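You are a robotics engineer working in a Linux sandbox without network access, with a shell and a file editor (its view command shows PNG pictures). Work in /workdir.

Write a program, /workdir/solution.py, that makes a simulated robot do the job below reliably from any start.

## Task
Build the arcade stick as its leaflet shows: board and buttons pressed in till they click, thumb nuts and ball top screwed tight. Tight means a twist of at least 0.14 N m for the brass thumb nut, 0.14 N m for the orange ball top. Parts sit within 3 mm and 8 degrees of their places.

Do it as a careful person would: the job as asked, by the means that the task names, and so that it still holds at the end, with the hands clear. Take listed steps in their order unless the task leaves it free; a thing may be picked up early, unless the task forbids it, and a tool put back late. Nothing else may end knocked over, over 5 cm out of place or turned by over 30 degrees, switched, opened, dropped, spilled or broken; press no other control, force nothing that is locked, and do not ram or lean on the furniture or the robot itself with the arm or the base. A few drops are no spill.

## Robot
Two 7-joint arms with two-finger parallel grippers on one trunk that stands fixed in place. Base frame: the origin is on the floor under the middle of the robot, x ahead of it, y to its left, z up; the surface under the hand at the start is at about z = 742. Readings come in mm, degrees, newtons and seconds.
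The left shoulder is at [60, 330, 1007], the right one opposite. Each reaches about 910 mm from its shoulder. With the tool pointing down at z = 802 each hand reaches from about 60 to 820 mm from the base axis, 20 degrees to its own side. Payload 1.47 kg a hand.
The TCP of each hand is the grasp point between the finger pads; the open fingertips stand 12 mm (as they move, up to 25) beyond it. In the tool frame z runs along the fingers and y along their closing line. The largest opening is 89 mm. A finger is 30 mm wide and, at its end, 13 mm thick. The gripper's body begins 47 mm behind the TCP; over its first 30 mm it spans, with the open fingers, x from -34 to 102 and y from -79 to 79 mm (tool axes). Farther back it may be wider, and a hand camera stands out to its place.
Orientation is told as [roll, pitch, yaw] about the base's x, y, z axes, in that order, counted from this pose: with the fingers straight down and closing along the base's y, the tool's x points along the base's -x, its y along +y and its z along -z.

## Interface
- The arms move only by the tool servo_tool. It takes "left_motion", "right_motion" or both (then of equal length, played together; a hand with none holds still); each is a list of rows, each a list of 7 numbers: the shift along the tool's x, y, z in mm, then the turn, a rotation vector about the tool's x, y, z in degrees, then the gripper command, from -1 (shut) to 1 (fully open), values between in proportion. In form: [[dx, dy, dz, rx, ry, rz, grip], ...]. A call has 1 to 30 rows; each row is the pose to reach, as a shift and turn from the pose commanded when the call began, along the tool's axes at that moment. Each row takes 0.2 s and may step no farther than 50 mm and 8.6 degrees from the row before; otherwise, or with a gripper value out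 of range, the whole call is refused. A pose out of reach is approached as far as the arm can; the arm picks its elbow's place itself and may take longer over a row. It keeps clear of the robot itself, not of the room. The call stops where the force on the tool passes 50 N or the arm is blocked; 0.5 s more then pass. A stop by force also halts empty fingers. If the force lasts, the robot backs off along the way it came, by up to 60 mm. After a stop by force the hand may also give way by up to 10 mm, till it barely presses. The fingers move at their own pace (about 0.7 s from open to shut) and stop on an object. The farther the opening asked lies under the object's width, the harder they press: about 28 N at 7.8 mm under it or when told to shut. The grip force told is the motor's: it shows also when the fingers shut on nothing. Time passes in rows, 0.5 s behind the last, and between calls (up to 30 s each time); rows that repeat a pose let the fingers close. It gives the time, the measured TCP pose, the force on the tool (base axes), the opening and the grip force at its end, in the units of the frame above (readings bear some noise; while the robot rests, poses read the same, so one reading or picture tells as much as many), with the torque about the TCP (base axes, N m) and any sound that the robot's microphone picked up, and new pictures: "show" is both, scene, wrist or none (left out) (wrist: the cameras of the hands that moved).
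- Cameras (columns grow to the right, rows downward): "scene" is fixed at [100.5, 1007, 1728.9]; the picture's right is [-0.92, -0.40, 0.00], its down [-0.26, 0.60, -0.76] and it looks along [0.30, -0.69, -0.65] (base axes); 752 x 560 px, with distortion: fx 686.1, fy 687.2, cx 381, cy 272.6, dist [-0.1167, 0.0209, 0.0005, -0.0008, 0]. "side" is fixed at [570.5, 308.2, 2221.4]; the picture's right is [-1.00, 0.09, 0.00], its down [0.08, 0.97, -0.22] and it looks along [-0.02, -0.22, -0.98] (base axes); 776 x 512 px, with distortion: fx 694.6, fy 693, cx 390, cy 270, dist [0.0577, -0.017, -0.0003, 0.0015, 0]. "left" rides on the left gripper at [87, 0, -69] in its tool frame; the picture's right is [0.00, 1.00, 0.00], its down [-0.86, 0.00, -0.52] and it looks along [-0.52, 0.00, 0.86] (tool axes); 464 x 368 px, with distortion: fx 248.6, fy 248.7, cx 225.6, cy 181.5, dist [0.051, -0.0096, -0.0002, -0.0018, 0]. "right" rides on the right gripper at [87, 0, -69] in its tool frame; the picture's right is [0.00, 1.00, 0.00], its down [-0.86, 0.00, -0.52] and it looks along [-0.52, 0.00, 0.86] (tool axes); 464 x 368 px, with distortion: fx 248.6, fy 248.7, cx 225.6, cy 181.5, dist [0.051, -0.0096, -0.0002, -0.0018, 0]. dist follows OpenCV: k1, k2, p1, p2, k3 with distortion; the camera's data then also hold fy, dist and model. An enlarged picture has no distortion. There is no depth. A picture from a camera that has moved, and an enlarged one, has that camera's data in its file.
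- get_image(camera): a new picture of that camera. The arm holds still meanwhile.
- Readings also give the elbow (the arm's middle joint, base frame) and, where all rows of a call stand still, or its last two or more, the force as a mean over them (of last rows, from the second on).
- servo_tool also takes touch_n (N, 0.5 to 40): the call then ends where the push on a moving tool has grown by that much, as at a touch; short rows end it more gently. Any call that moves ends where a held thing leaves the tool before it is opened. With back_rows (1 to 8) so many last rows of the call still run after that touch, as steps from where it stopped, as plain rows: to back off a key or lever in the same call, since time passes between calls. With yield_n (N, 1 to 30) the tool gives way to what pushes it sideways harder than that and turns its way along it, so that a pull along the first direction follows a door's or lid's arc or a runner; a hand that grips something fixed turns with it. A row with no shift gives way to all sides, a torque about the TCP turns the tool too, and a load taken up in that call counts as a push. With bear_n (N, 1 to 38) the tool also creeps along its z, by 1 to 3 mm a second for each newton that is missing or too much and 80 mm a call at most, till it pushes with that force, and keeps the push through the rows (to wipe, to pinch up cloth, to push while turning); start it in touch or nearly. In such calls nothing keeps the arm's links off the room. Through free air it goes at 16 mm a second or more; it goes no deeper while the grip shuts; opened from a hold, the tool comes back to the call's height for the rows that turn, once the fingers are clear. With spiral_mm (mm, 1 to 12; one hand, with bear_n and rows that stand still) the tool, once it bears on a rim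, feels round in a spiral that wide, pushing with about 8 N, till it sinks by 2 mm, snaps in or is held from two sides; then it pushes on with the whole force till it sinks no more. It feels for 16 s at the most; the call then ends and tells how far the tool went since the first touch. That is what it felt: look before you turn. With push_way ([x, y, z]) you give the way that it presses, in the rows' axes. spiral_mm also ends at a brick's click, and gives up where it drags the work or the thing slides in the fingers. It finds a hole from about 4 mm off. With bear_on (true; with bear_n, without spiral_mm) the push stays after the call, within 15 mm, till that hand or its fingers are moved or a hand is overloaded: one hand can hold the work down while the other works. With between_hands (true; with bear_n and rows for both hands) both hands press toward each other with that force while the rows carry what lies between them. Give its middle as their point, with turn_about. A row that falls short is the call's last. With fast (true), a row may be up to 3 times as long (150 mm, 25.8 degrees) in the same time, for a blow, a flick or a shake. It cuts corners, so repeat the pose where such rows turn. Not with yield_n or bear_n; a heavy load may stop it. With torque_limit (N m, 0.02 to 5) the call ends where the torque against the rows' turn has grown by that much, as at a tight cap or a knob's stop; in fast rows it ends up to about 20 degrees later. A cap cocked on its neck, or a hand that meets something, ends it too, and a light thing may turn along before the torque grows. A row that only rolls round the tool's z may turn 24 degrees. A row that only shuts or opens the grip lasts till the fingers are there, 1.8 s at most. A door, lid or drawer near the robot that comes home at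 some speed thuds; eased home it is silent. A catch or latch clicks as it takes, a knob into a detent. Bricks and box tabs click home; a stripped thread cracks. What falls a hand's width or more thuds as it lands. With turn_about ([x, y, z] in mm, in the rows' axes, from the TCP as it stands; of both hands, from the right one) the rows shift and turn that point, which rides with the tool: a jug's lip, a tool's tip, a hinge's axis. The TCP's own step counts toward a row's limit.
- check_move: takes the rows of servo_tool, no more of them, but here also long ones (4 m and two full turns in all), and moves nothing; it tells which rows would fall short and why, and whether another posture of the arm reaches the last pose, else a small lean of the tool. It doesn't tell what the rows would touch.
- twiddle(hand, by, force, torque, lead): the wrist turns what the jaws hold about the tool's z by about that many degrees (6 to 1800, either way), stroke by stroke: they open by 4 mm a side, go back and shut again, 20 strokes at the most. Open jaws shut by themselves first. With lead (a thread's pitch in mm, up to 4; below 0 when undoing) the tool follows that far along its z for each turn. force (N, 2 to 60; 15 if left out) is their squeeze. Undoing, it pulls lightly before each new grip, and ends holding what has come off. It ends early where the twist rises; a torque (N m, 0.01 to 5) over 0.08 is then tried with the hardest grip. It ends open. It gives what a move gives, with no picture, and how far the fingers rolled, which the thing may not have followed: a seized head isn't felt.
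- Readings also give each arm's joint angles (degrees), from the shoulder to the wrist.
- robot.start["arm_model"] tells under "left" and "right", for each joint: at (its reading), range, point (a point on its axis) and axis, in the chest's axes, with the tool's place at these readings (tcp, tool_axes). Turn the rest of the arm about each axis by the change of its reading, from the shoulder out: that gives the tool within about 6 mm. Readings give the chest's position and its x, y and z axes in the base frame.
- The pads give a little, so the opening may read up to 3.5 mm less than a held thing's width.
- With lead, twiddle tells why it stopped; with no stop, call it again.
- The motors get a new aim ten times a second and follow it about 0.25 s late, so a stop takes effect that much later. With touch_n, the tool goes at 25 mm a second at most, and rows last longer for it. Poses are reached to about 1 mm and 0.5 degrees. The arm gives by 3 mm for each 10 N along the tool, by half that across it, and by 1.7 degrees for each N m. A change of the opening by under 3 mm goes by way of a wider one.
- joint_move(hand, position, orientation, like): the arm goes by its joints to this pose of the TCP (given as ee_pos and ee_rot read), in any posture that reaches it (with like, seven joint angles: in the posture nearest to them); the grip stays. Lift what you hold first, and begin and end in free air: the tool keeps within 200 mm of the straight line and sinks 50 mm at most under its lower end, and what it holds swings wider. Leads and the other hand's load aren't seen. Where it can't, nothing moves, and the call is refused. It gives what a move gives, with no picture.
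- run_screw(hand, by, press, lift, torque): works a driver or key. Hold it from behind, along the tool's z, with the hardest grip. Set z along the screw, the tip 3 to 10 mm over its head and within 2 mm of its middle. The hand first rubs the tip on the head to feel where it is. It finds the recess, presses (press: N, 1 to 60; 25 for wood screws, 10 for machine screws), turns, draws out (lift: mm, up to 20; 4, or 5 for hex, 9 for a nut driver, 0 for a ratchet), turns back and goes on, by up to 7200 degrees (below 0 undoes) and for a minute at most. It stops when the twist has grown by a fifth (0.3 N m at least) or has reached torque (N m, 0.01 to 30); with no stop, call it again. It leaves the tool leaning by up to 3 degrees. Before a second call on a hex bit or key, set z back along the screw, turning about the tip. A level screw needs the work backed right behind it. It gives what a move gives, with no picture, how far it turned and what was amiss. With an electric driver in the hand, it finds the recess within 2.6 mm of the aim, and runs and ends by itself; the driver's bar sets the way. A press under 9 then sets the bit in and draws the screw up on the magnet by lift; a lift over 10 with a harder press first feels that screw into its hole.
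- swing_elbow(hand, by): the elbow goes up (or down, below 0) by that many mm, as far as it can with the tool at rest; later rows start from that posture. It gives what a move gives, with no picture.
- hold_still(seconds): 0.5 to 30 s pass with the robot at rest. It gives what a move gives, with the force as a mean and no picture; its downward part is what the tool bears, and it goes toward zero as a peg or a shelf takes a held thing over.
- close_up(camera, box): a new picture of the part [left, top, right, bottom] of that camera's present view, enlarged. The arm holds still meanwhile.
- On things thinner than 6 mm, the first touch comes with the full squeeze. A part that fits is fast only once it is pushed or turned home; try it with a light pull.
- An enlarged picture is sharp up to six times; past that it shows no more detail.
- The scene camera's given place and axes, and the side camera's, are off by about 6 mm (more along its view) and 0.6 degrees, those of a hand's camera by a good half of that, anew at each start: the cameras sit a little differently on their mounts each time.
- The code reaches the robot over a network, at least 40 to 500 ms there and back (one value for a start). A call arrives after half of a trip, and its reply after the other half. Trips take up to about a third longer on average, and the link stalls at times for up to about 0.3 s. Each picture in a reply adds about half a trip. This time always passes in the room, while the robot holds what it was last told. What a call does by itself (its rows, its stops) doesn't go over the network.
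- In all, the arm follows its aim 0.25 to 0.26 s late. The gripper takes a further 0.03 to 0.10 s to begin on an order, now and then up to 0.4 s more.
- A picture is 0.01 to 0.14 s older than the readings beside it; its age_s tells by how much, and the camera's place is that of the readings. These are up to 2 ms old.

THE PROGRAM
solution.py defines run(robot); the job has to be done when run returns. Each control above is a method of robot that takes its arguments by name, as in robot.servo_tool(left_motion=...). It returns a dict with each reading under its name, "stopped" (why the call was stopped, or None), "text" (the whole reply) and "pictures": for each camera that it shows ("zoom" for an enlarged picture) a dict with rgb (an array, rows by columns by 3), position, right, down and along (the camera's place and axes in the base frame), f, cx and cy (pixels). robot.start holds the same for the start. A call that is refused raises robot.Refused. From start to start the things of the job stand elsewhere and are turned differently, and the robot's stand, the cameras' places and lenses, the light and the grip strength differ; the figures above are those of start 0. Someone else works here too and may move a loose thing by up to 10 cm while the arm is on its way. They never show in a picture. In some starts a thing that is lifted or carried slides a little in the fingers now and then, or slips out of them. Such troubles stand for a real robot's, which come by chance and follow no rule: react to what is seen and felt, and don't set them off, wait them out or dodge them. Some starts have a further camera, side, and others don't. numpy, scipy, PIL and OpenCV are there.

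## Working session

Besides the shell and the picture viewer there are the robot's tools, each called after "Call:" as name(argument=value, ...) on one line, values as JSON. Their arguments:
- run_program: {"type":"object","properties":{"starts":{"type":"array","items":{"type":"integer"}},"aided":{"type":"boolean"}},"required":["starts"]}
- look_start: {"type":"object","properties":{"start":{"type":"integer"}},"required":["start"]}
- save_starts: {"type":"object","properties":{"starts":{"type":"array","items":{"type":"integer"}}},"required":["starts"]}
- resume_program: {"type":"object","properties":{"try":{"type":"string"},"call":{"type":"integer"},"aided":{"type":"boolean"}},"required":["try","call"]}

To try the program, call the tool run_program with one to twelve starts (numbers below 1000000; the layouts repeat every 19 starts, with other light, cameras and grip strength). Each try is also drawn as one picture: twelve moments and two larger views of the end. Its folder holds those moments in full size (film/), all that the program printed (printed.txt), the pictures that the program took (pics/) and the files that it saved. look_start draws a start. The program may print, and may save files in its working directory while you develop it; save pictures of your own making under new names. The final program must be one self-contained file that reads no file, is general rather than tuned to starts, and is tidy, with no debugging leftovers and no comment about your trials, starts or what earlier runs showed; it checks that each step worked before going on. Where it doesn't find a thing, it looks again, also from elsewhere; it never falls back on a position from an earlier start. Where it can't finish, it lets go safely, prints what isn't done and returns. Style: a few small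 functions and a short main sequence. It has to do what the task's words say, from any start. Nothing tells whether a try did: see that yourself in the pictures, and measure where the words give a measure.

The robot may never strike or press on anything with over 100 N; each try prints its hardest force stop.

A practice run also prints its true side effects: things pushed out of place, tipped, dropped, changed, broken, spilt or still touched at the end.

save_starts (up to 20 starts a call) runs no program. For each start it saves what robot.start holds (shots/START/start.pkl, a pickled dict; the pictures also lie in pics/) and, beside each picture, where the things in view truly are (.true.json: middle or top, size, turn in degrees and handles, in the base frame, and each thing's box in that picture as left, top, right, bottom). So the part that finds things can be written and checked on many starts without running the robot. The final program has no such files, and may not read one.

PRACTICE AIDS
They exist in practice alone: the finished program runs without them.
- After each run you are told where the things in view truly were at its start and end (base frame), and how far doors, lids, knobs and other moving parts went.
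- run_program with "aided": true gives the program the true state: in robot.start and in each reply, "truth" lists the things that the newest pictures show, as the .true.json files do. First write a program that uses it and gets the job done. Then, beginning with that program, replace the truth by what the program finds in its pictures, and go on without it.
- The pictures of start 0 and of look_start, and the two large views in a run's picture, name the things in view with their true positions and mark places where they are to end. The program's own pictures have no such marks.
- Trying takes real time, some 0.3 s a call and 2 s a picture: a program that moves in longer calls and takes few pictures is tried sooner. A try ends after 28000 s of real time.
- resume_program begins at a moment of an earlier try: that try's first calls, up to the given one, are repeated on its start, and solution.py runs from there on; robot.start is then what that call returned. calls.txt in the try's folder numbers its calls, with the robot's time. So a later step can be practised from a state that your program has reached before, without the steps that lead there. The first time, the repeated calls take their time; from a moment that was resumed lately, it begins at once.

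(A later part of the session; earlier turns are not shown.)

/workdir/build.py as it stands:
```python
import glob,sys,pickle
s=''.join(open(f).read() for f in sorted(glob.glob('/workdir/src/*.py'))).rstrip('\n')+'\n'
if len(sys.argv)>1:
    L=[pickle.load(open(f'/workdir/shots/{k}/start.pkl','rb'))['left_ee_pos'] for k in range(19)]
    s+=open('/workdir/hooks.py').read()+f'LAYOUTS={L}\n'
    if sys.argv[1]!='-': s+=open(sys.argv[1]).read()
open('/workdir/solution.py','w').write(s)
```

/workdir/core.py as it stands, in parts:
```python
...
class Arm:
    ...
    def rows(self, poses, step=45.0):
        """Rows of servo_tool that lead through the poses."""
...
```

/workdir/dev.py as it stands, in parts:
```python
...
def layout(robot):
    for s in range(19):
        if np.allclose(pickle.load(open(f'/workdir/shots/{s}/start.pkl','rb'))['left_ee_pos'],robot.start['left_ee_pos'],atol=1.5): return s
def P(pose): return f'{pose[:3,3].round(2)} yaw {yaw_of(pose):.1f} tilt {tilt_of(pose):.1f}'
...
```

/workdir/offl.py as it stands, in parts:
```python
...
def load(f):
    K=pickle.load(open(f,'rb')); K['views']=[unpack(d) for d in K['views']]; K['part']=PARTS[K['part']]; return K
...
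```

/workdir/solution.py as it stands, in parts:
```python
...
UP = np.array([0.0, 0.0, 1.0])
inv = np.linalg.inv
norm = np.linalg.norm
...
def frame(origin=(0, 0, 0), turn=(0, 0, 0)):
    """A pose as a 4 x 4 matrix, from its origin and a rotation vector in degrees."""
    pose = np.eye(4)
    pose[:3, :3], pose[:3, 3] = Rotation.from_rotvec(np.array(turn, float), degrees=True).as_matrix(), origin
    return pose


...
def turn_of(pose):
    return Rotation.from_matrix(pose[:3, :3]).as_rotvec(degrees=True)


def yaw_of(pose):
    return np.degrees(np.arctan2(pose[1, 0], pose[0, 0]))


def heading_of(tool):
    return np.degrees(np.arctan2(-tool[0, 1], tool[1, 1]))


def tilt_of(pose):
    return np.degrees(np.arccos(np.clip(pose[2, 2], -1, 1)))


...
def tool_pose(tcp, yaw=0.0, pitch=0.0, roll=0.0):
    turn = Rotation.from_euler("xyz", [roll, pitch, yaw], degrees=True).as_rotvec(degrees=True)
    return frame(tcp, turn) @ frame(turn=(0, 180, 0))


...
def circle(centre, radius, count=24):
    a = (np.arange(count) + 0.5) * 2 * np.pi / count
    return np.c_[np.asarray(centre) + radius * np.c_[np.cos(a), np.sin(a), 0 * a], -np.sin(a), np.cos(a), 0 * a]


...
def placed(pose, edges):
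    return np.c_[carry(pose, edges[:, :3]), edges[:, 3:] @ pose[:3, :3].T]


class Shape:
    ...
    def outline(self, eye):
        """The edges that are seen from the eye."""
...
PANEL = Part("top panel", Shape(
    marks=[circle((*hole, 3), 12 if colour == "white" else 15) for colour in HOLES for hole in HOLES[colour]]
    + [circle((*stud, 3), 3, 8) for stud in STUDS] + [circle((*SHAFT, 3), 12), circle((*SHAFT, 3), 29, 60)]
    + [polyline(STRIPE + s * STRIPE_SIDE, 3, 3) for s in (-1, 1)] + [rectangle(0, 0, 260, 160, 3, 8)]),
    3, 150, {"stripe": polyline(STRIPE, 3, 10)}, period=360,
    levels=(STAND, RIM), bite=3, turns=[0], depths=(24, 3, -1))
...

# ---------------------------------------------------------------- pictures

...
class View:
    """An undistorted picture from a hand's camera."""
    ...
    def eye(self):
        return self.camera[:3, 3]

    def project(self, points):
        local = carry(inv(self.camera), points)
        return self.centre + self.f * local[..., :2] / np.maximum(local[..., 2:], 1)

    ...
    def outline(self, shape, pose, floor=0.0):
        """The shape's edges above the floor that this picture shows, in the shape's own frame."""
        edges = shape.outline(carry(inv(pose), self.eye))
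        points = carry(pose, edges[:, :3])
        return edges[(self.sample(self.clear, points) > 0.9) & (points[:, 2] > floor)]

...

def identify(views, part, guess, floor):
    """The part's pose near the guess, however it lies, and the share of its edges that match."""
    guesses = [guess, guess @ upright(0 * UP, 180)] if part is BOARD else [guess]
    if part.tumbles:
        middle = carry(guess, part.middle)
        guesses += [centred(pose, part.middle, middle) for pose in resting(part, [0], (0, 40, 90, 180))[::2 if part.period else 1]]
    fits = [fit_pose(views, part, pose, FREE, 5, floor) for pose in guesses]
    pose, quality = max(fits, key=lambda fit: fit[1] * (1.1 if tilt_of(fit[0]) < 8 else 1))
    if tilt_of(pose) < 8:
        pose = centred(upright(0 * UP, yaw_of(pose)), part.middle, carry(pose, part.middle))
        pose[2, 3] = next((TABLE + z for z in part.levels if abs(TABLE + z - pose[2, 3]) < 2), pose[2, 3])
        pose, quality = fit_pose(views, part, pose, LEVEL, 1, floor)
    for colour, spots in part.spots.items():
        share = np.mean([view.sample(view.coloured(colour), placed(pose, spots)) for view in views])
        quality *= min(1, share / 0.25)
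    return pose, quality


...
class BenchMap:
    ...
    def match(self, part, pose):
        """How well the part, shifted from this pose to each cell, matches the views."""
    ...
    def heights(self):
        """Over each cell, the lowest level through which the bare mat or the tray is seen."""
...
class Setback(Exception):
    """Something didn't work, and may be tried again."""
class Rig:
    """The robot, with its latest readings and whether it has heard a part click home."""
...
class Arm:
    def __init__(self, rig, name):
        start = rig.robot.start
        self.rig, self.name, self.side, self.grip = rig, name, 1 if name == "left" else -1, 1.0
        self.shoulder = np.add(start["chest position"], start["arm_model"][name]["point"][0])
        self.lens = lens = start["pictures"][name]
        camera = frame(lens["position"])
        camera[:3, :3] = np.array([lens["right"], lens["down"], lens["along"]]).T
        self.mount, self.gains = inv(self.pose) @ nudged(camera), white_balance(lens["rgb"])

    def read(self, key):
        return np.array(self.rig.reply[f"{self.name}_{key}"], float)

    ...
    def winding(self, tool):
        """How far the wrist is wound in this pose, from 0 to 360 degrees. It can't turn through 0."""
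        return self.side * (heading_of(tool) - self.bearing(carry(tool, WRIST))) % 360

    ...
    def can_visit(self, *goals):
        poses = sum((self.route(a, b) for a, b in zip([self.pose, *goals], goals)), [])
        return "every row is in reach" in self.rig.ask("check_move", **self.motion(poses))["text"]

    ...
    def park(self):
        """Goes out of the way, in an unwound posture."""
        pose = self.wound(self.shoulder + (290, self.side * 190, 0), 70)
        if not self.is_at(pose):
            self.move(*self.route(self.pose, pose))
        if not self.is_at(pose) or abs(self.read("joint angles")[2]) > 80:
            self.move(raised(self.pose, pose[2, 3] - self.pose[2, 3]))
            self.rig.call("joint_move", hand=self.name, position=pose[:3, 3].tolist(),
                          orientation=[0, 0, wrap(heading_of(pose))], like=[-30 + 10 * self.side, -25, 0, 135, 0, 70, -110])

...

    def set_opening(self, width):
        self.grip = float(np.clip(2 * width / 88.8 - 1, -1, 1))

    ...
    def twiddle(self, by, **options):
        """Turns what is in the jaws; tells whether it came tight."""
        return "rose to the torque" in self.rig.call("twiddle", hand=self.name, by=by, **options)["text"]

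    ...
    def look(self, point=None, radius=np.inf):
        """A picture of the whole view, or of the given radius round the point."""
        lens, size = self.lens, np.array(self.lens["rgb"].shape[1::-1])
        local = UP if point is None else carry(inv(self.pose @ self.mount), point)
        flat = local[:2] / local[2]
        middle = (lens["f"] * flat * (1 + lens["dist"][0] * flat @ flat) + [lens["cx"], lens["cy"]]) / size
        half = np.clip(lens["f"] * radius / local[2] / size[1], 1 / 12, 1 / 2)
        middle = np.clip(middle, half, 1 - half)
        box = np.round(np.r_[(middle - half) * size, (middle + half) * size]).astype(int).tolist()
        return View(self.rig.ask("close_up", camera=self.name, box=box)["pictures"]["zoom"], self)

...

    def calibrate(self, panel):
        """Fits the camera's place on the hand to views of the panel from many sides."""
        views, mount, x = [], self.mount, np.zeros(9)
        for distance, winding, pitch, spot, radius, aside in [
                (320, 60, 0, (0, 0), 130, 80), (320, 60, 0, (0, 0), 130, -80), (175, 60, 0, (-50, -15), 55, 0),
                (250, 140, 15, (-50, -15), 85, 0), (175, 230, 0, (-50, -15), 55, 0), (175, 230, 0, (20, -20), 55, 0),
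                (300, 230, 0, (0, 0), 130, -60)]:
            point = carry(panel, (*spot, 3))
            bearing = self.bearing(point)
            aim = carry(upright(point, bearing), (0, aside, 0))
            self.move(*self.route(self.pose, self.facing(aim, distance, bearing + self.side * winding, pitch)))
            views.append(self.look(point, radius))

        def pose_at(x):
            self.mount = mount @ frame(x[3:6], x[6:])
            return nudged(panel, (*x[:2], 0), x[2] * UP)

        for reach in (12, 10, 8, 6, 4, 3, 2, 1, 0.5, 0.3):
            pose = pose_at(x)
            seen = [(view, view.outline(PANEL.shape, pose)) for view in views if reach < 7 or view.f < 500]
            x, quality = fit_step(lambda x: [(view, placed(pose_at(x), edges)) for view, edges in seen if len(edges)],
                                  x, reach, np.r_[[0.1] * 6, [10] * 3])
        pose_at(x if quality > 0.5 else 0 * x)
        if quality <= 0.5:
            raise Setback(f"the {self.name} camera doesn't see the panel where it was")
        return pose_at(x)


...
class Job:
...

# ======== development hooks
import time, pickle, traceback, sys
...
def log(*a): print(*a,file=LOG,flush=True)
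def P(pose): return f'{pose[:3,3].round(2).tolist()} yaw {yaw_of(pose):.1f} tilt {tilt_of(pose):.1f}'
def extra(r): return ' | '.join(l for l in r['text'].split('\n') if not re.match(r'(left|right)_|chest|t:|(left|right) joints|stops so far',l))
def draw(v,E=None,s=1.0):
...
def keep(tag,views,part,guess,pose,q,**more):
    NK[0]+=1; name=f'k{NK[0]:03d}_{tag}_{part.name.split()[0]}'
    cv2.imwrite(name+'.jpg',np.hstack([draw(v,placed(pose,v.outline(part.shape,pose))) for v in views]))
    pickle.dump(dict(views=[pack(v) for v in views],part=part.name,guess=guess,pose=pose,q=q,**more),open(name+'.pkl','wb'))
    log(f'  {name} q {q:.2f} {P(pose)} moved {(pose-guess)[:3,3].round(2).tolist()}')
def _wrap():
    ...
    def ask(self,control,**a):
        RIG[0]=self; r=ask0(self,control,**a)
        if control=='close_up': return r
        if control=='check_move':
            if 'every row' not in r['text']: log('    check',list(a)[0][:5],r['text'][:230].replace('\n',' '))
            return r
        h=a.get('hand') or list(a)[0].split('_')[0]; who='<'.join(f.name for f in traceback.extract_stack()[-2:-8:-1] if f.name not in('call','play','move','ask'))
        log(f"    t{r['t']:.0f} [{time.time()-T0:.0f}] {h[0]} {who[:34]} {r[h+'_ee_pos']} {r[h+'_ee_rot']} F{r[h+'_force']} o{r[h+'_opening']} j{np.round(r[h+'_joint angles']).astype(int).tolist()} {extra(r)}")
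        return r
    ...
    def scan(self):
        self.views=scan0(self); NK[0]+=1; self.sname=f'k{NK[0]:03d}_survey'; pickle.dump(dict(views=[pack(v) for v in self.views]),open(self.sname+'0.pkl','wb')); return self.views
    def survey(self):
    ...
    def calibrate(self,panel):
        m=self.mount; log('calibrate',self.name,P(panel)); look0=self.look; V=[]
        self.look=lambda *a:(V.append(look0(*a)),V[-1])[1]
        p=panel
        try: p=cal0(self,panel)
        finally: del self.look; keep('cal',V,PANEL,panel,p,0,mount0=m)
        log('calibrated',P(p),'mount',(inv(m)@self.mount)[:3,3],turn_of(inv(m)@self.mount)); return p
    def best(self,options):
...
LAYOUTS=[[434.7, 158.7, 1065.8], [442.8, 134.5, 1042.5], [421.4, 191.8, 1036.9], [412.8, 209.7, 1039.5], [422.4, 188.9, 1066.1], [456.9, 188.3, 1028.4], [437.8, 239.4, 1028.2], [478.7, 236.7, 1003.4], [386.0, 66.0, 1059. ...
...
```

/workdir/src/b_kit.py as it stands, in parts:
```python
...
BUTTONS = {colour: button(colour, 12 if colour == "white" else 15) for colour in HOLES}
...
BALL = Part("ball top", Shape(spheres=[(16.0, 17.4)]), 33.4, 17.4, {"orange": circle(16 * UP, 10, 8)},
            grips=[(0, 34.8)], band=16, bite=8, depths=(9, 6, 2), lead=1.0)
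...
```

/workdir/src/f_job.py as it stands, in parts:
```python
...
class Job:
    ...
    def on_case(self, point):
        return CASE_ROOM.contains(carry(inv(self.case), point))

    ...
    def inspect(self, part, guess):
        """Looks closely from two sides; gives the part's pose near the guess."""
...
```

```bash
cd /workdir && cat > hooks.py <<'EOF'


# ======== development hooks
import time, pickle, traceback, sys
np.set_printoptions(suppress=True,linewidth=200,precision=1)
LOG=open('log.txt','w'); T0=time.time(); NK=[0]; RIG=[None]; LIMIT=[6000]; JOB=[None]
class TimeUp(BaseException): pass
def log(*a): print(*a,file=LOG,flush=True)
def P(pose): return f'{pose[:3,3].round(2).tolist()} yaw {yaw_of(pose):.1f} tilt {tilt_of(pose):.1f}'
def extra(r): return ' | '.join(l for l in r['text'].split('\n') if not re.match(r'(left|right)_|chest|t:|(left|right) joints|stops so far',l))
def draw(v,E=None,s=1.0):
    im=v.rgb.copy()
    if E is not None and len(E):
      for u,w in v.project(E[:,:3]):
        if abs(u)<3000 and abs(w)<3000: cv2.circle(im,(int(u*16),int(w*16)),12,(255,0,255),-1,cv2.LINE_AA,4)
    return im[...,::-1]
def pack(v): return dict(rgb=cv2.imencode('.png',v.rgb)[1],f=v.f,centre=v.centre,tool=v.tool,opening=v.opening,arm=v.arm.name,mount=v.arm.mount,gains=v.arm.gains)
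def keep(tag,views,part,guess,pose,q,**more):
    NK[0]+=1; name=f'k{NK[0]:03d}_{tag}_{part.name.split()[0]}'
    cv2.imwrite(name+'.jpg',np.hstack([draw(v,placed(pose,v.outline(part.shape,pose))) for v in views]))
    pickle.dump(dict(views=[pack(v) for v in views],part=part.name,guess=guess,pose=pose,q=q,**more),open(name+'.pkl','wb'))
    c=JOB[0].case if JOB[0] else None
    rel=f' in case {(inv(c)@pose)[:3,3].round(1).tolist()}' if c is not None and JOB[0].on_case(pose[:3,3]+5*UP) else ''
    log(f'  {name} q {q:.2f} {P(pose)} moved {(pose-guess)[:3,3].round(2).tolist()}{rel}')
def _wrap():
    global identify,track,best_fit
    ask0,id0,track0,bf0,init0=Rig.ask,identify,track,best_fit,Setback.__init__
    def ask(self,control,**a):
        if time.time()-T0>LIMIT[0]: raise TimeUp()
        RIG[0]=self; r=ask0(self,control,**a)
        if control=='close_up': return r
        if control=='check_move':
            if 'every row' not in r['text']: log('    check',list(a)[0][:5],r['text'][:230].replace('\n',' '))
            return r
        h=a.get('hand') or list(a)[0].split('_')[0]; who='<'.join(f.name for f in traceback.extract_stack()[-2:-8:-1] if f.name not in('call','play','move','ask','best','<genexpr>'))
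        log(f"    t{r['t']:.0f} [{time.time()-T0:.0f}] {h[0]} {who[:34]} {r[h+'_ee_pos']} {r[h+'_ee_rot']} F{r[h+'_force']} o{r[h+'_opening']} j{np.round(r[h+'_joint angles']).astype(int).tolist()} {extra(r)}")
        return r
    Rig.ask=ask
    def identify(views,part,guess,floor):
        pose,q=id0(views,part,guess,floor); keep('id',views,part,guess,pose,q,floor=floor); return pose,q
    def track(view,part,guess,*a):
        pose,q=track0(view,part,guess,*a); keep(sys._getframe(1).f_code.co_name,[view],part,guess,pose,q); return pose,q
    def best_fit(views,part,guesses,floor):
        pose,q=bf0(views,part,guesses,floor)
        if sys._getframe(1).f_code.co_name!='identify': log(f'      free q {q:.2f} {P(pose)} moved {(pose-guesses[0])[:3,3].round(2).tolist()}')
        return pose,q
    def init(self,*a): log('SETBACK',*a); init0(self,*a)
    Setback.__init__=init
    scan0,survey0,mount0,cal0,best0=Job.scan,Job.survey,Job.mount,Arm.calibrate,Job.go_to_best
    def scan(self):
        JOB[0]=self; views=scan0(self); NK[0]+=1; self.sname=f'k{NK[0]:03d}_survey'; pickle.dump(dict(views=[pack(v) for v in views]),open(self.sname+'0.pkl','wb')); return views
    def survey(self):
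        try: survey0(self)
        finally:
            if self.bench is not None:
                pickle.dump(dict(mounts={a.name:a.mount for a in self.arms},case=self.case,done=len(self.done)),open(self.sname+'1.pkl','wb'))
                cv2.imwrite(self.sname+'.png',cv2.applyColorMap(np.uint8(np.sqrt(self.bench.heights.clip(0,300)/300)*255),cv2.COLORMAP_TURBO)[::-1,::-1])
                for part in dict.fromkeys(m.part for m in self.matches): log(' found',part.name,[(m.pose[:3,3].round().astype(int).tolist(),round(tilt_of(m.pose)),round(float(m.score),2)) for m in self.matches if m.part is part])
    def mount(self,part,place):
        log(f'STEP {len(self.done)} {part.name} {place} t{self.rig.reply["t"]:.0f} [{time.time()-T0:.0f}] cpu {time.process_time():.0f}'); mount0(self,part,place); log('DONE',part.name,'case',P(self.case))
    def calibrate(self,panel):
        m=self.mount; log('calibrate',self.name,P(panel)); look0=self.look; V=[]
        self.look=lambda *a:(V.append(look0(*a)),V[-1])[1]
        p=panel
        try: p=cal0(self,panel)
        finally:
            del self.look
            if V: keep('cal',V,PANEL,panel,p,0,mount0=m)
        log('calibrated',P(p),'mount',(inv(m)@self.mount)[:3,3],turn_of(inv(m)@self.mount)); return p
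    def best(self,options):
        o=sorted(options,key=lambda o:o[0]); log('   options',sys._getframe(1).f_code.co_name,[(round(min(9999,float(x[0]))),x[1].name[0],round(heading_of(x[2][0])),round(180-tilt_of(x[2][0])),*([x[3][1]] if isinstance(x[3],tuple) else [])) for x in o[:4]]); return best0(self,options)
    Job.scan,Job.survey,Job.mount,Arm.calibrate,Job.go_to_best=scan,survey,mount,calibrate,best
_wrap()
_run=run
def run(robot):
    s=min(range(19),key=lambda k:norm(np.subtract(LAYOUTS[k],robot.start['left_ee_pos']))); log('layout',s)
    variant(s,robot)
    try: _run(robot)
    except TimeUp: log('TIME UP'); print('time up at step',len(JOB[0].done))
    except Exception: log(traceback.format_exc()); print(traceback.format_exc()[-400:])
    log(f'END t{RIG[0].reply["t"]:.0f} [{time.time()-T0:.0f}] cpu {time.process_time():.0f}')
def variant(s,robot): pass
EOF
cat > mock.py <<'EOF'
import sys,os,glob,pickle,types,copy,json
s=int(sys.argv[1]); os.makedirs('/tmp/m',exist_ok=True); os.chdir('/tmp/m')
for f in glob.glob('/tmp/m/*'): os.remove(f)
src=open('/workdir/solution.py').read()
a=src.index('# ======== development hooks')
exec(compile(src[:a],'solution.py','exec'))
tr0,id0,bf0_=track,identify,best_fit
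FULL=len(sys.argv)>2
def track(view,part,guess,*a):
    if FULL: tr0(view,part,guess,*a)
    return guess,0.9
def best_fit(views,part,guesses,floor):
    if FULL: bf0_(views,part,guesses,floor)
    return guesses[0],0.9
def identify(views,part,guess,floor):
    if FULL: id0(views,part,guess,floor)
    return guess,0.9
f0=sorted(glob.glob(f'/workdir/runs/*_start{s}/k*_survey0.pkl'))[0]
S=pickle.load(open(f0,'rb')); M=pickle.load(open(f0.replace('0.pkl','1.pkl'),'rb'))['mounts']
scan0=Job.scan
def scan(self):
    scan0(self); V=[]
    for d in S['views']:
        arm=self.arms[d['arm']=='right']; arm.mount=M[d['arm']]
        v=View.__new__(View); v.rgb=cv2.imdecode(d['rgb'],1); v.f,v.centre,v.tool,v.opening,v.arm=d['f'],d['centre'],d['tool'],d['opening'],arm; V.append(v)
    return V
Job.scan=scan
cal0=Arm.calibrate
def cal(self,p):
    m=self.mount
    try: cal0(self,p)
    except Setback: pass
    self.mount=m; return p
Arm.calibrate=cal
exec(compile('\n'*src[:a].count('\n')+src[a:],'solution.py','exec'))
class Robot:
    class Refused(Exception): pass
    def __init__(self):
        self.start=pickle.load(open(f'/workdir/shots/{s}/start.pkl','rb')); self.r={k:v for k,v in self.start.items() if k!='pictures'}; self.r['stopped']=None
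    def pose(self,h): return tool_pose(self.r[h+'_ee_pos'],*self.r[h+'_ee_rot'][::-1])
    def set(self,h,p):
        self.r=dict(self.r); self.r[h+'_ee_pos']=p[:3,3].round(1).tolist(); self.r[h+'_ee_rot']=Rotation.from_matrix((p@frame(turn=(0,180,0)))[:3,:3]).as_euler('xyz',degrees=True).round(1).tolist()
        arm=[a for a in ARMS if a.name==h][0]; self.r[h+'_joint angles']=[0]*6+[arm.winding(p)-180]
    def servo_tool(self,**k):
        h=list(k)[0].split('_')[0]; rows=np.array(k[h+'_motion']); assert 1<=len(rows)<=30
        json.dumps(k)
        P_=[np.eye(4)]+[frame(r[:3],r[3:6]) for r in rows]
        for a,b in zip(P_,P_[1:]): assert norm((a-b)[:3,3])<=50 and norm(turn_of(inv(a)@b))<=8.6
        self.set(h,self.pose(h)@P_[-1]); self.r[h+'_opening']=max(20,(rows[-1][6]+1)*44.4); self.r['t']+=0.2*len(rows)+0.8; self.r['text']='heard: snap' if k.get('touch_n')==10 else ''
        return self.r
    def check_move(self,**k):
        json.dumps(k); assert len(list(k.values())[0])<=30; return dict(text='every row is in reach')
    def twiddle(self,**k):
        json.dumps(k); self.r=dict(self.r,text='rose to the torque'); return self.r
    def joint_move(self,**k):
        json.dumps(k); self.set(k['hand'],tool_pose(k['position'],k['orientation'][2])); return self.r
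    def close_up(self,camera,box):
        assert 0<=box[0]<box[2]<=464 and 0<=box[1]<box[3]<=368,box
        z=464/(box[2]-box[0]); return dict(text='',pictures={'zoom':dict(rgb=np.random.randint(0,255,(374,464,3),np.uint8),f=248.6*z,cx=(225.6-box[0])*z,cy=(181.5-box[1])*z)})
ARMS=[]; i0=Arm.__init__
def init(self,*a): i0(self,*a); ARMS.append(self)
Arm.__init__=init
run(Robot())
EOF
python3 build.py - && time python3 mock.py 0 && grep -v "^    t" /tmp/m/log.txt | cut -c1-220 | head -90
```

```text
The arcade stick is built.
layout 0
calibrate right [380.0, 116.0, 762.0] yaw -89.3 tilt 0.0
  k002_cal_top q 0.00 [380.0, 116.0, 762.0] yaw -89.3 tilt 0.0 moved [0.0, 0.0, 0.0]
calibrated [380.0, 116.0, 762.0] yaw -89.3 tilt 0.0 mount [-0.  0. -0.] [-0. -0.  0.]
calibrate left [380.0, 116.0, 762.0] yaw -89.3 tilt 0.0
  k003_cal_top q 0.00 [380.0, 116.0, 762.0] yaw -89.3 tilt 0.0 moved [0.0, 0.0, 0.0]
calibrated [380.0, 116.0, 762.0] yaw -89.3 tilt 0.0 mount [-0.  0.  0.] [ 0.  0. -0.]
   options inspect [(24, 'l', 165, 0), (24, 'l', 180, 0), (24, 'r', 165, 0), (24, 'r', 180, 0)]
   options inspect [(32, 'l', -105, 20), (32, 'r', -105, 20), (32, 'l', -150, 20), (38, 'l', 150, 20)]
  k004_id_case q 0.90 [376.0, -162.0, 742.0] yaw -89.3 tilt 0.0 moved [0.0, 0.0, 0.0]
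 found lever unit [([524, -58, 742], 0, 0.77), ([562, -486, 750], 0, 0.65), ([556, -556, 750], 0, 0.57), ([704, -202, 742], 0, 0.4), ([370, -76, 742], 0, 0.54)]
 found board [([568, 62, 762], 0, 0.65), ([330, 322, 750], 0, 0.48), ([622, -278, 762], 0, 0.37), ([554, -194, 750], 0, 0.3), ([302, -500, 742], 0, 0.19)]
 found top panel [([380, 116, 762], 0, 0.71), ([254, 14, 762], 0, 0.14), ([398, 280, 762], 0, 0.12), ([754, -138, 762], 0, 0.06), ([736, 26, 792], 0, 0.05)]
 found thumb nut [([666, 254, 742], 0, 0.94), ([400, 278, 742], 0, 0.93), ([670, 324, 742], 0, 0.89), ([532, 308, 742], 0, 0.87), ([514, -362, 750], 0, 0.68), ([594, -104, 750], 0, 0.65), ([452, -480, 753], 90, 0.6), ([3
 found red button [([584, -352, 742], 0, 0.9), ([718, -420, 742], 0, 0.78), ([544, -568, 750], 0, 0.34), ([572, -562, 750], 0, 0.3), ([333, -490, 759], 90, 0.34)]
 found yellow button [([598, -104, 742], 0, 0.91), ([516, -362, 742], 0, 0.9), ([558, -482, 750], 0, 0.39), ([670, 324, 774], 180, 0.46), ([532, 308, 774], 180, 0.42)]
 found green button [([556, -186, 742], 0, 0.92), ([624, -282, 742], 0, 0.89), ([566, 48, 742], 0, 0.45), ([570, 78, 742], 0, 0.42), ([356, 345, 759], 90, 0.38)]
 found blue button [([528, -126, 742], 0, 0.92), ([542, -276, 742], 0, 0.91), ([426, -477, 759], 90, 0.34), ([708, -532, 750], 0, 0.2), ([727, -586, 759], 90, 0.14)]
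 found white button [([652, -402, 742], 0, 0.73), ([314, 326, 742], 0, 0.52), ([424, -396, 742], 0, 0.71), ([584, -532, 750], 0, 0.42), ([584, -464, 750], 0, 0.44)]
 found sleeve [([458, 290, 742], 0, 0.86), ([612, 388, 742], 0, 0.57), ([678, -226, 750], 0, 0.29), ([690, -192, 750], 0, 0.21), ([676, -250, 750], 0, 0.24)]
 found dust washer [([576, 148, 762], 0, 0.73), ([628, -282, 742], 0, 0.44), ([692, -234, 762], 0, 0.3), ([714, -138, 762], 0, 0.23), ([690, -202, 762], 0, 0.28)]
 found ball top [([614, 388, 750], 0, 0.93), ([694, -200, 742], 0, 0.14), ([688, -232, 750], 0, 0.11), ([464, 284, 742], 0, 0.13), ([782, -84, 742], 0, 0.07)]
STEP 0 lever unit (-80, -4, 7) t154 [31] cpu 39
   options inspect [(18, 'l', 0, 0), (18, 'l', 15, 0), (18, 'l', 30, 0), (18, 'l', 45, 0)]
   options inspect [(18, 'l', 0, 0), (18, 'l', 120, 0), (18, 'l', 135, 0), (18, 'l', 150, 0)]
  k005_id_lever q 0.90 [524.0, -58.0, 742.0] yaw 0.0 tilt 0.0 moved [0.0, 0.0, 0.0]
   options take [(15, 'l', 0, 0, True), (15, 'l', 0, 0, True), (15, 'r', 0, 0, True), (15, 'r', 0, 0, True)]
  k006_take_lever q 0.90 [524.0, -58.0, 742.0] yaw 0.0 tilt 0.0 moved [0.0, 0.0, 0.0]
  k007_check_grasp_lever q 0.90 [524.0, -58.0, 772.0] yaw 180.0 tilt 0.0 moved [0.0, 0.0, 0.0]
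      free q 0.90 [524.0, -58.0, 772.0] yaw 180.0 tilt 0.0 moved [0.0, 0.0, 0.0]
   options insert [(0, 'l', -89, 0), (0, 'l', 91, 0)]
  k008_check_grasp_lever q 0.90 [371.1, -82.1, 775.0] yaw 90.7 tilt 0.0 moved [0.0, 0.0, 0.0] in case [-80.0, -4.0, 33.0]
      free q 0.90 [371.1, -82.1, 775.0] yaw 90.7 tilt 0.0 moved [0.0, 0.0, 0.0]
   options inspect [(6, 'l', 90, 0), (6, 'l', 105, 0), (6, 'l', 120, 0), (6, 'l', 135, 0)]
   options inspect [(6, 'l', 90, 0), (6, 'l', 105, 0), (6, 'l', 120, 0), (6, 'l', 135, 0)]
  k009_id_case q 0.90 [376.0, -162.0, 742.0] yaw -89.3 tilt 0.0 moved [0.0, 0.0, 0.0]
   options inspect [(18, 'l', 90, 0), (18, 'l', 105, 0), (18, 'l', 120, 0), (18, 'l', 135, 0)]
   options inspect [(18, 'l', 90, 0), (18, 'l', 105, 0), (18, 'l', 120, 0), (18, 'l', 135, 0)]
  k010_id_lever q 0.90 [371.07, -82.05, 749.0] yaw 90.7 tilt 0.0 moved [0.0, 0.0, 0.0] in case [-80.0, -4.0, 7.0]
DONE lever unit case [376.0, -162.0, 742.0] yaw -89.3 tilt 0.0
STEP 1 board (40, 8, 13.5) t208 [31] cpu 40
   options inspect [(0, 'l', 0, 0), (0, 'l', 15, 0), (0, 'l', 30, 0), (0, 'l', 45, 0)]
   options inspect [(0, 'l', 0, 0), (0, 'l', 15, 0), (0, 'l', 30, 0), (0, 'l', 45, 0)]
  k011_id_board q 0.90 [568.0, 62.0, 762.0] yaw -87.8 tilt 0.0 moved [0.0, 0.0, 0.0]
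   options take [(10, 'l', -178, 0, True), (10, 'r', -178, 0, True), (10, 'l', 2, 0, True), (10, 'r', 2, 0, True)]
  k012_take_board q 0.90 [568.0, 62.0, 762.0] yaw -87.8 tilt 0.0 moved [0.0, 0.0, 0.0]
  k013_check_grasp_board q 0.90 [568.0, 62.0, 792.0] yaw -87.8 tilt 0.0 moved [0.0, 0.0, 0.0]
      free q 0.90 [568.0, 62.0, 792.0] yaw -87.8 tilt 0.0 moved [0.0, 0.0, 0.0]
   options insert [(0, 'r', -179, 0)]
  k014_check_grasp_board q 0.90 [384.5, -201.9, 776.5] yaw -89.4 tilt 0.0 moved [0.0, 0.0, 0.0] in case [40.0, 8.0, 34.5]
      free q 0.90 [384.5, -201.9, 776.5] yaw -89.4 tilt 0.0 moved [0.0, 0.0, 0.0]
   options inspect [(6, 'l', 90, 0), (6, 'l', 105, 0), (6, 'l', 120, 0), (6, 'l', 135, 0)]
   options inspect [(6, 'l', 90, 0), (6, 'l', 105, 0), (6, 'l', 120, 0), (6, 'l', 135, 0)]
  k015_id_case q 0.90 [376.0, -162.0, 742.0] yaw -89.3 tilt 0.0 moved [0.0, 0.0, 0.0]
   options inspect [(18, 'l', 0, 0), (18, 'l', 15, 0), (18, 'l', 60, 0), (18, 'l', 75, 0)]
   options inspect [(18, 'l', 0, 0), (18, 'l', 15, 0), (18, 'l', 60, 0), (18, 'l', 75, 0)]
  k016_id_board q 0.90 [384.46, -201.9, 757.0] yaw -89.3 tilt 0.0 moved [0.0, 0.0, 0.0] in case [40.0, 8.0, 15.0]
   options press [(0, 'l', -89, 0), (0, 'l', 91, 0), (0, 'r', -89, 0), (0, 'r', 91, 0)]
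DONE board case [376.0, -162.0, 742.0] yaw -89.3 tilt 0.0
STEP 2 top panel (0, 0, 50.0) t263 [32] cpu 40
   options inspect [(0, 'l', 0, 0), (0, 'l', 15, 0), (0, 'l', 30, 0), (0, 'l', 45, 0)]
   options inspect [(0, 'l', 15, 0), (0, 'l', 30, 0), (0, 'l', 45, 0), (0, 'l', 60, 0)]
  k017_id_top q 0.90 [380.0, 116.0, 762.0] yaw -89.3 tilt 0.0 moved [0.0, 0.0, 0.0]
   options take [(34, 'l', -124, 45, True), (34, 'r', -124, 45, True), (34, 'l', 56, 45, True), (34, 'r', 56, 45, True)]
  k018_take_top q 0.90 [380.0, 116.0, 762.0] yaw -89.3 tilt 0.0 moved [0.0, 0.0, 0.0]
  k019_check_grasp_top q 0.90 [380.0, 116.0, 792.0] yaw -89.3 tilt 0.0 moved [0.0, 0.0, 0.0]
      free q 0.90 [380.0, 116.0, 792.0] yaw -89.3 tilt 0.0 moved [0.0, 0.0, 0.0]
   options insert [(0, 'r', -89, 45)]
  k020_check_grasp_top q 0.90 [376.0, -162.0, 831.0] yaw -89.3 tilt 0.0 moved [0.0, 0.0, 0.0] in case [-0.0, 0.0, 89.0]
      free q 0.90 [376.0, -162.0, 831.0] yaw -89.3 tilt 0.0 moved [0.0, 0.0, 0.0]
   options inspect [(0, 'l', 30, 0), (0, 'l', 45, 0), (0, 'l', 60, 0), (0, 'l', 90, 0)]
   options inspect [(0, 'l', 30, 0), (0, 'l', 45, 0), (0, 'l', 60, 0), (0, 'l', 90, 0)]
  k021_id_top q 0.90 [376.0, -162.0, 792.0] yaw -89.3 tilt 0.0 moved [0.0, 0.0, 0.0] in case [0.0, 0.0, 50.0]
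DONE top panel case [376.0, -162.0, 742.0] yaw -89.3 tilt 0.0
STEP 3 thumb nut (-118, 68, 53.0) t300 [33] cpu 41
   options inspect [(0, 'l', 0, 0), (0, 'l', 15, 0), (0, 'l', 30, 0), (0, 'l', 45, 0)]
   options inspect [(0, 'l', 0, 0), (0, 'l', 150, 0), (0, 'l', 165, 0), (0, 'l', 180, 0)]
  k022_id_thumb q 0.90 [666.0, 254.0, 742.0] yaw 0.0 tilt 0.0 moved [0.0, 0.0, 0.0]
   options take [(0, 'l', 0, 0, True), (0, 'l', 0, 0, True), (0, 'r', 0, 0, True), (0, 'r', 0, 0, True)]
  k023_take_thumb q 0.90 [666.0, 254.0, 742.0] yaw 0.0 tilt 0.0 moved [0.0, 0.0, 0.0]
  k024_check_grasp_thumb q 0.90 [666.0, 254.0, 772.0] yaw 150.0 tilt 0.0 moved [0.0, 0.0, 0.0]
      free q 0.90 [666.0, 254.0, 772.0] yaw 150.0 tilt 0.0 moved [0.0, 0.0, 0.0]
   options insert [(0, 'l', -89, 0), (0, 'l', -74, 0), (0, 'l', -59, 0), (0, 'l', -44, 0)]
  k025_follow_lid_top q 0.90 [376.0, -162.0, 792.0] yaw -89.3 tilt 0.0 moved [0.0, 0.0, 0.0] in case [0.0, 0.0, 50.0]
  k026_check_grasp_thumb q 0.90 [442.6, -43.2, 823.0] yaw 60.7 tilt 0.0 moved [0.0, 0.0, 0.0] in case [-118.0, 68.0, 81.0]
      free q 0.90 [442.6, -43.2, 823.0] yaw 60.7 tilt 0.0 moved [0.0, 0.0, 0.0]
  k027_follow_lid_top q 0.90 [376.0, -162.0, 792.0] yaw -89.3 tilt 0.0 moved [0.0, 0.0, 0.0] in case [0.0, 0.0, 50.0]
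   options inspect [(0, 'l', 0, 0), (0, 'l', 15, 0), (0, 'l', 30, 0), (0, 'l', 45, 0)]
   options inspect [(0, 'l', 0, 0), (0, 'l', 120, 0), (0, 'l', 135, 0), (0, 'l', 150, 0)]
  k028_id_thumb q 0.90 [442.62, -43.22, 799.0] yaw 60.7 tilt 0.0 moved [0.0, 0.0, 0.0] in case [-118.0, 68.0, 57.0]
real	0m48.257s
user	0m48.120s
sys	0m7.634s
```

```bash
cd /workdir && tail -3 /tmp/m/log.txt | cut -c1-200; cat > var2.py <<'EOF'
def variant(s,robot):
    LIMIT[0]=5400
    screw0,build0,survey0=Job.screw,Job.build_in,Job.survey
    def screw(self,part,pose,seat):
        if s in (0,3,6,7,8,14) or len(self.done)==3 or part is BALL: screw0(self,part,pose,seat)
    Job.screw=screw
    n=[0]; first=[True]
    def survey(self):
        n[0]+=1
        if n[0]>2+first[0]: raise KeyError('enough')
        survey0(self)
        if first[0]:
            first[0]=False; n[0]=0
            if s in (3,6,16,12,13,5,18):
                W=BUTTONS['white']
                for m in sorted((m for m in self.matches if m.part is W),key=lambda m:-m.score)[:3]:
                    with suppress(Setback): self.inspect(W,m.pose)
                self.missed=[]
    Job.survey=survey
    def build_in(self,part,place):
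        n[0]=0
        try: build0(self,part,place)
        except Exception as e:
            log(traceback.format_exc()); print('skipped',len(self.done),part.name,repr(e)[:80])
            if part is PANEL or self.case is None: raise Setback('given up')
            self.done.append((part,place))
    Job.build_in=build_in
EOF
python3 build.py var2.py && time timeout 500 python3 mock.py 0 full; tail -2 /tmp/m/log.txt | cut -c1-200; grep -n -A12 Traceback /tmp/m/log.txt | head -40
```

```text
DONE ball top case [376.0, -162.0, 742.0] yaw -89.3 tilt 0.0
    t1204 [47] l park<withdraw<run [350.0, 520.0, 1007.1] [-0.0, -0.0, 103.2] F[0.2, 0.4, 0.0] o88.8 j[0, 0, 0, 0, 0, 0, -110] 
END t1204 [47] cpu 56
The arcade stick is built.
    t1204 [70] l park<withdraw<run [350.0, 520.0, 1007.1] [-0.0, -0.0, 103.2] F[0.2, 0.4, 0.0] o88.8 j[0, 0, 0, 0, 0, 0, -110] 
END t1204 [70] cpu 79
real	1m10.483s
user	1m13.953s
sys	0m4.952s
```

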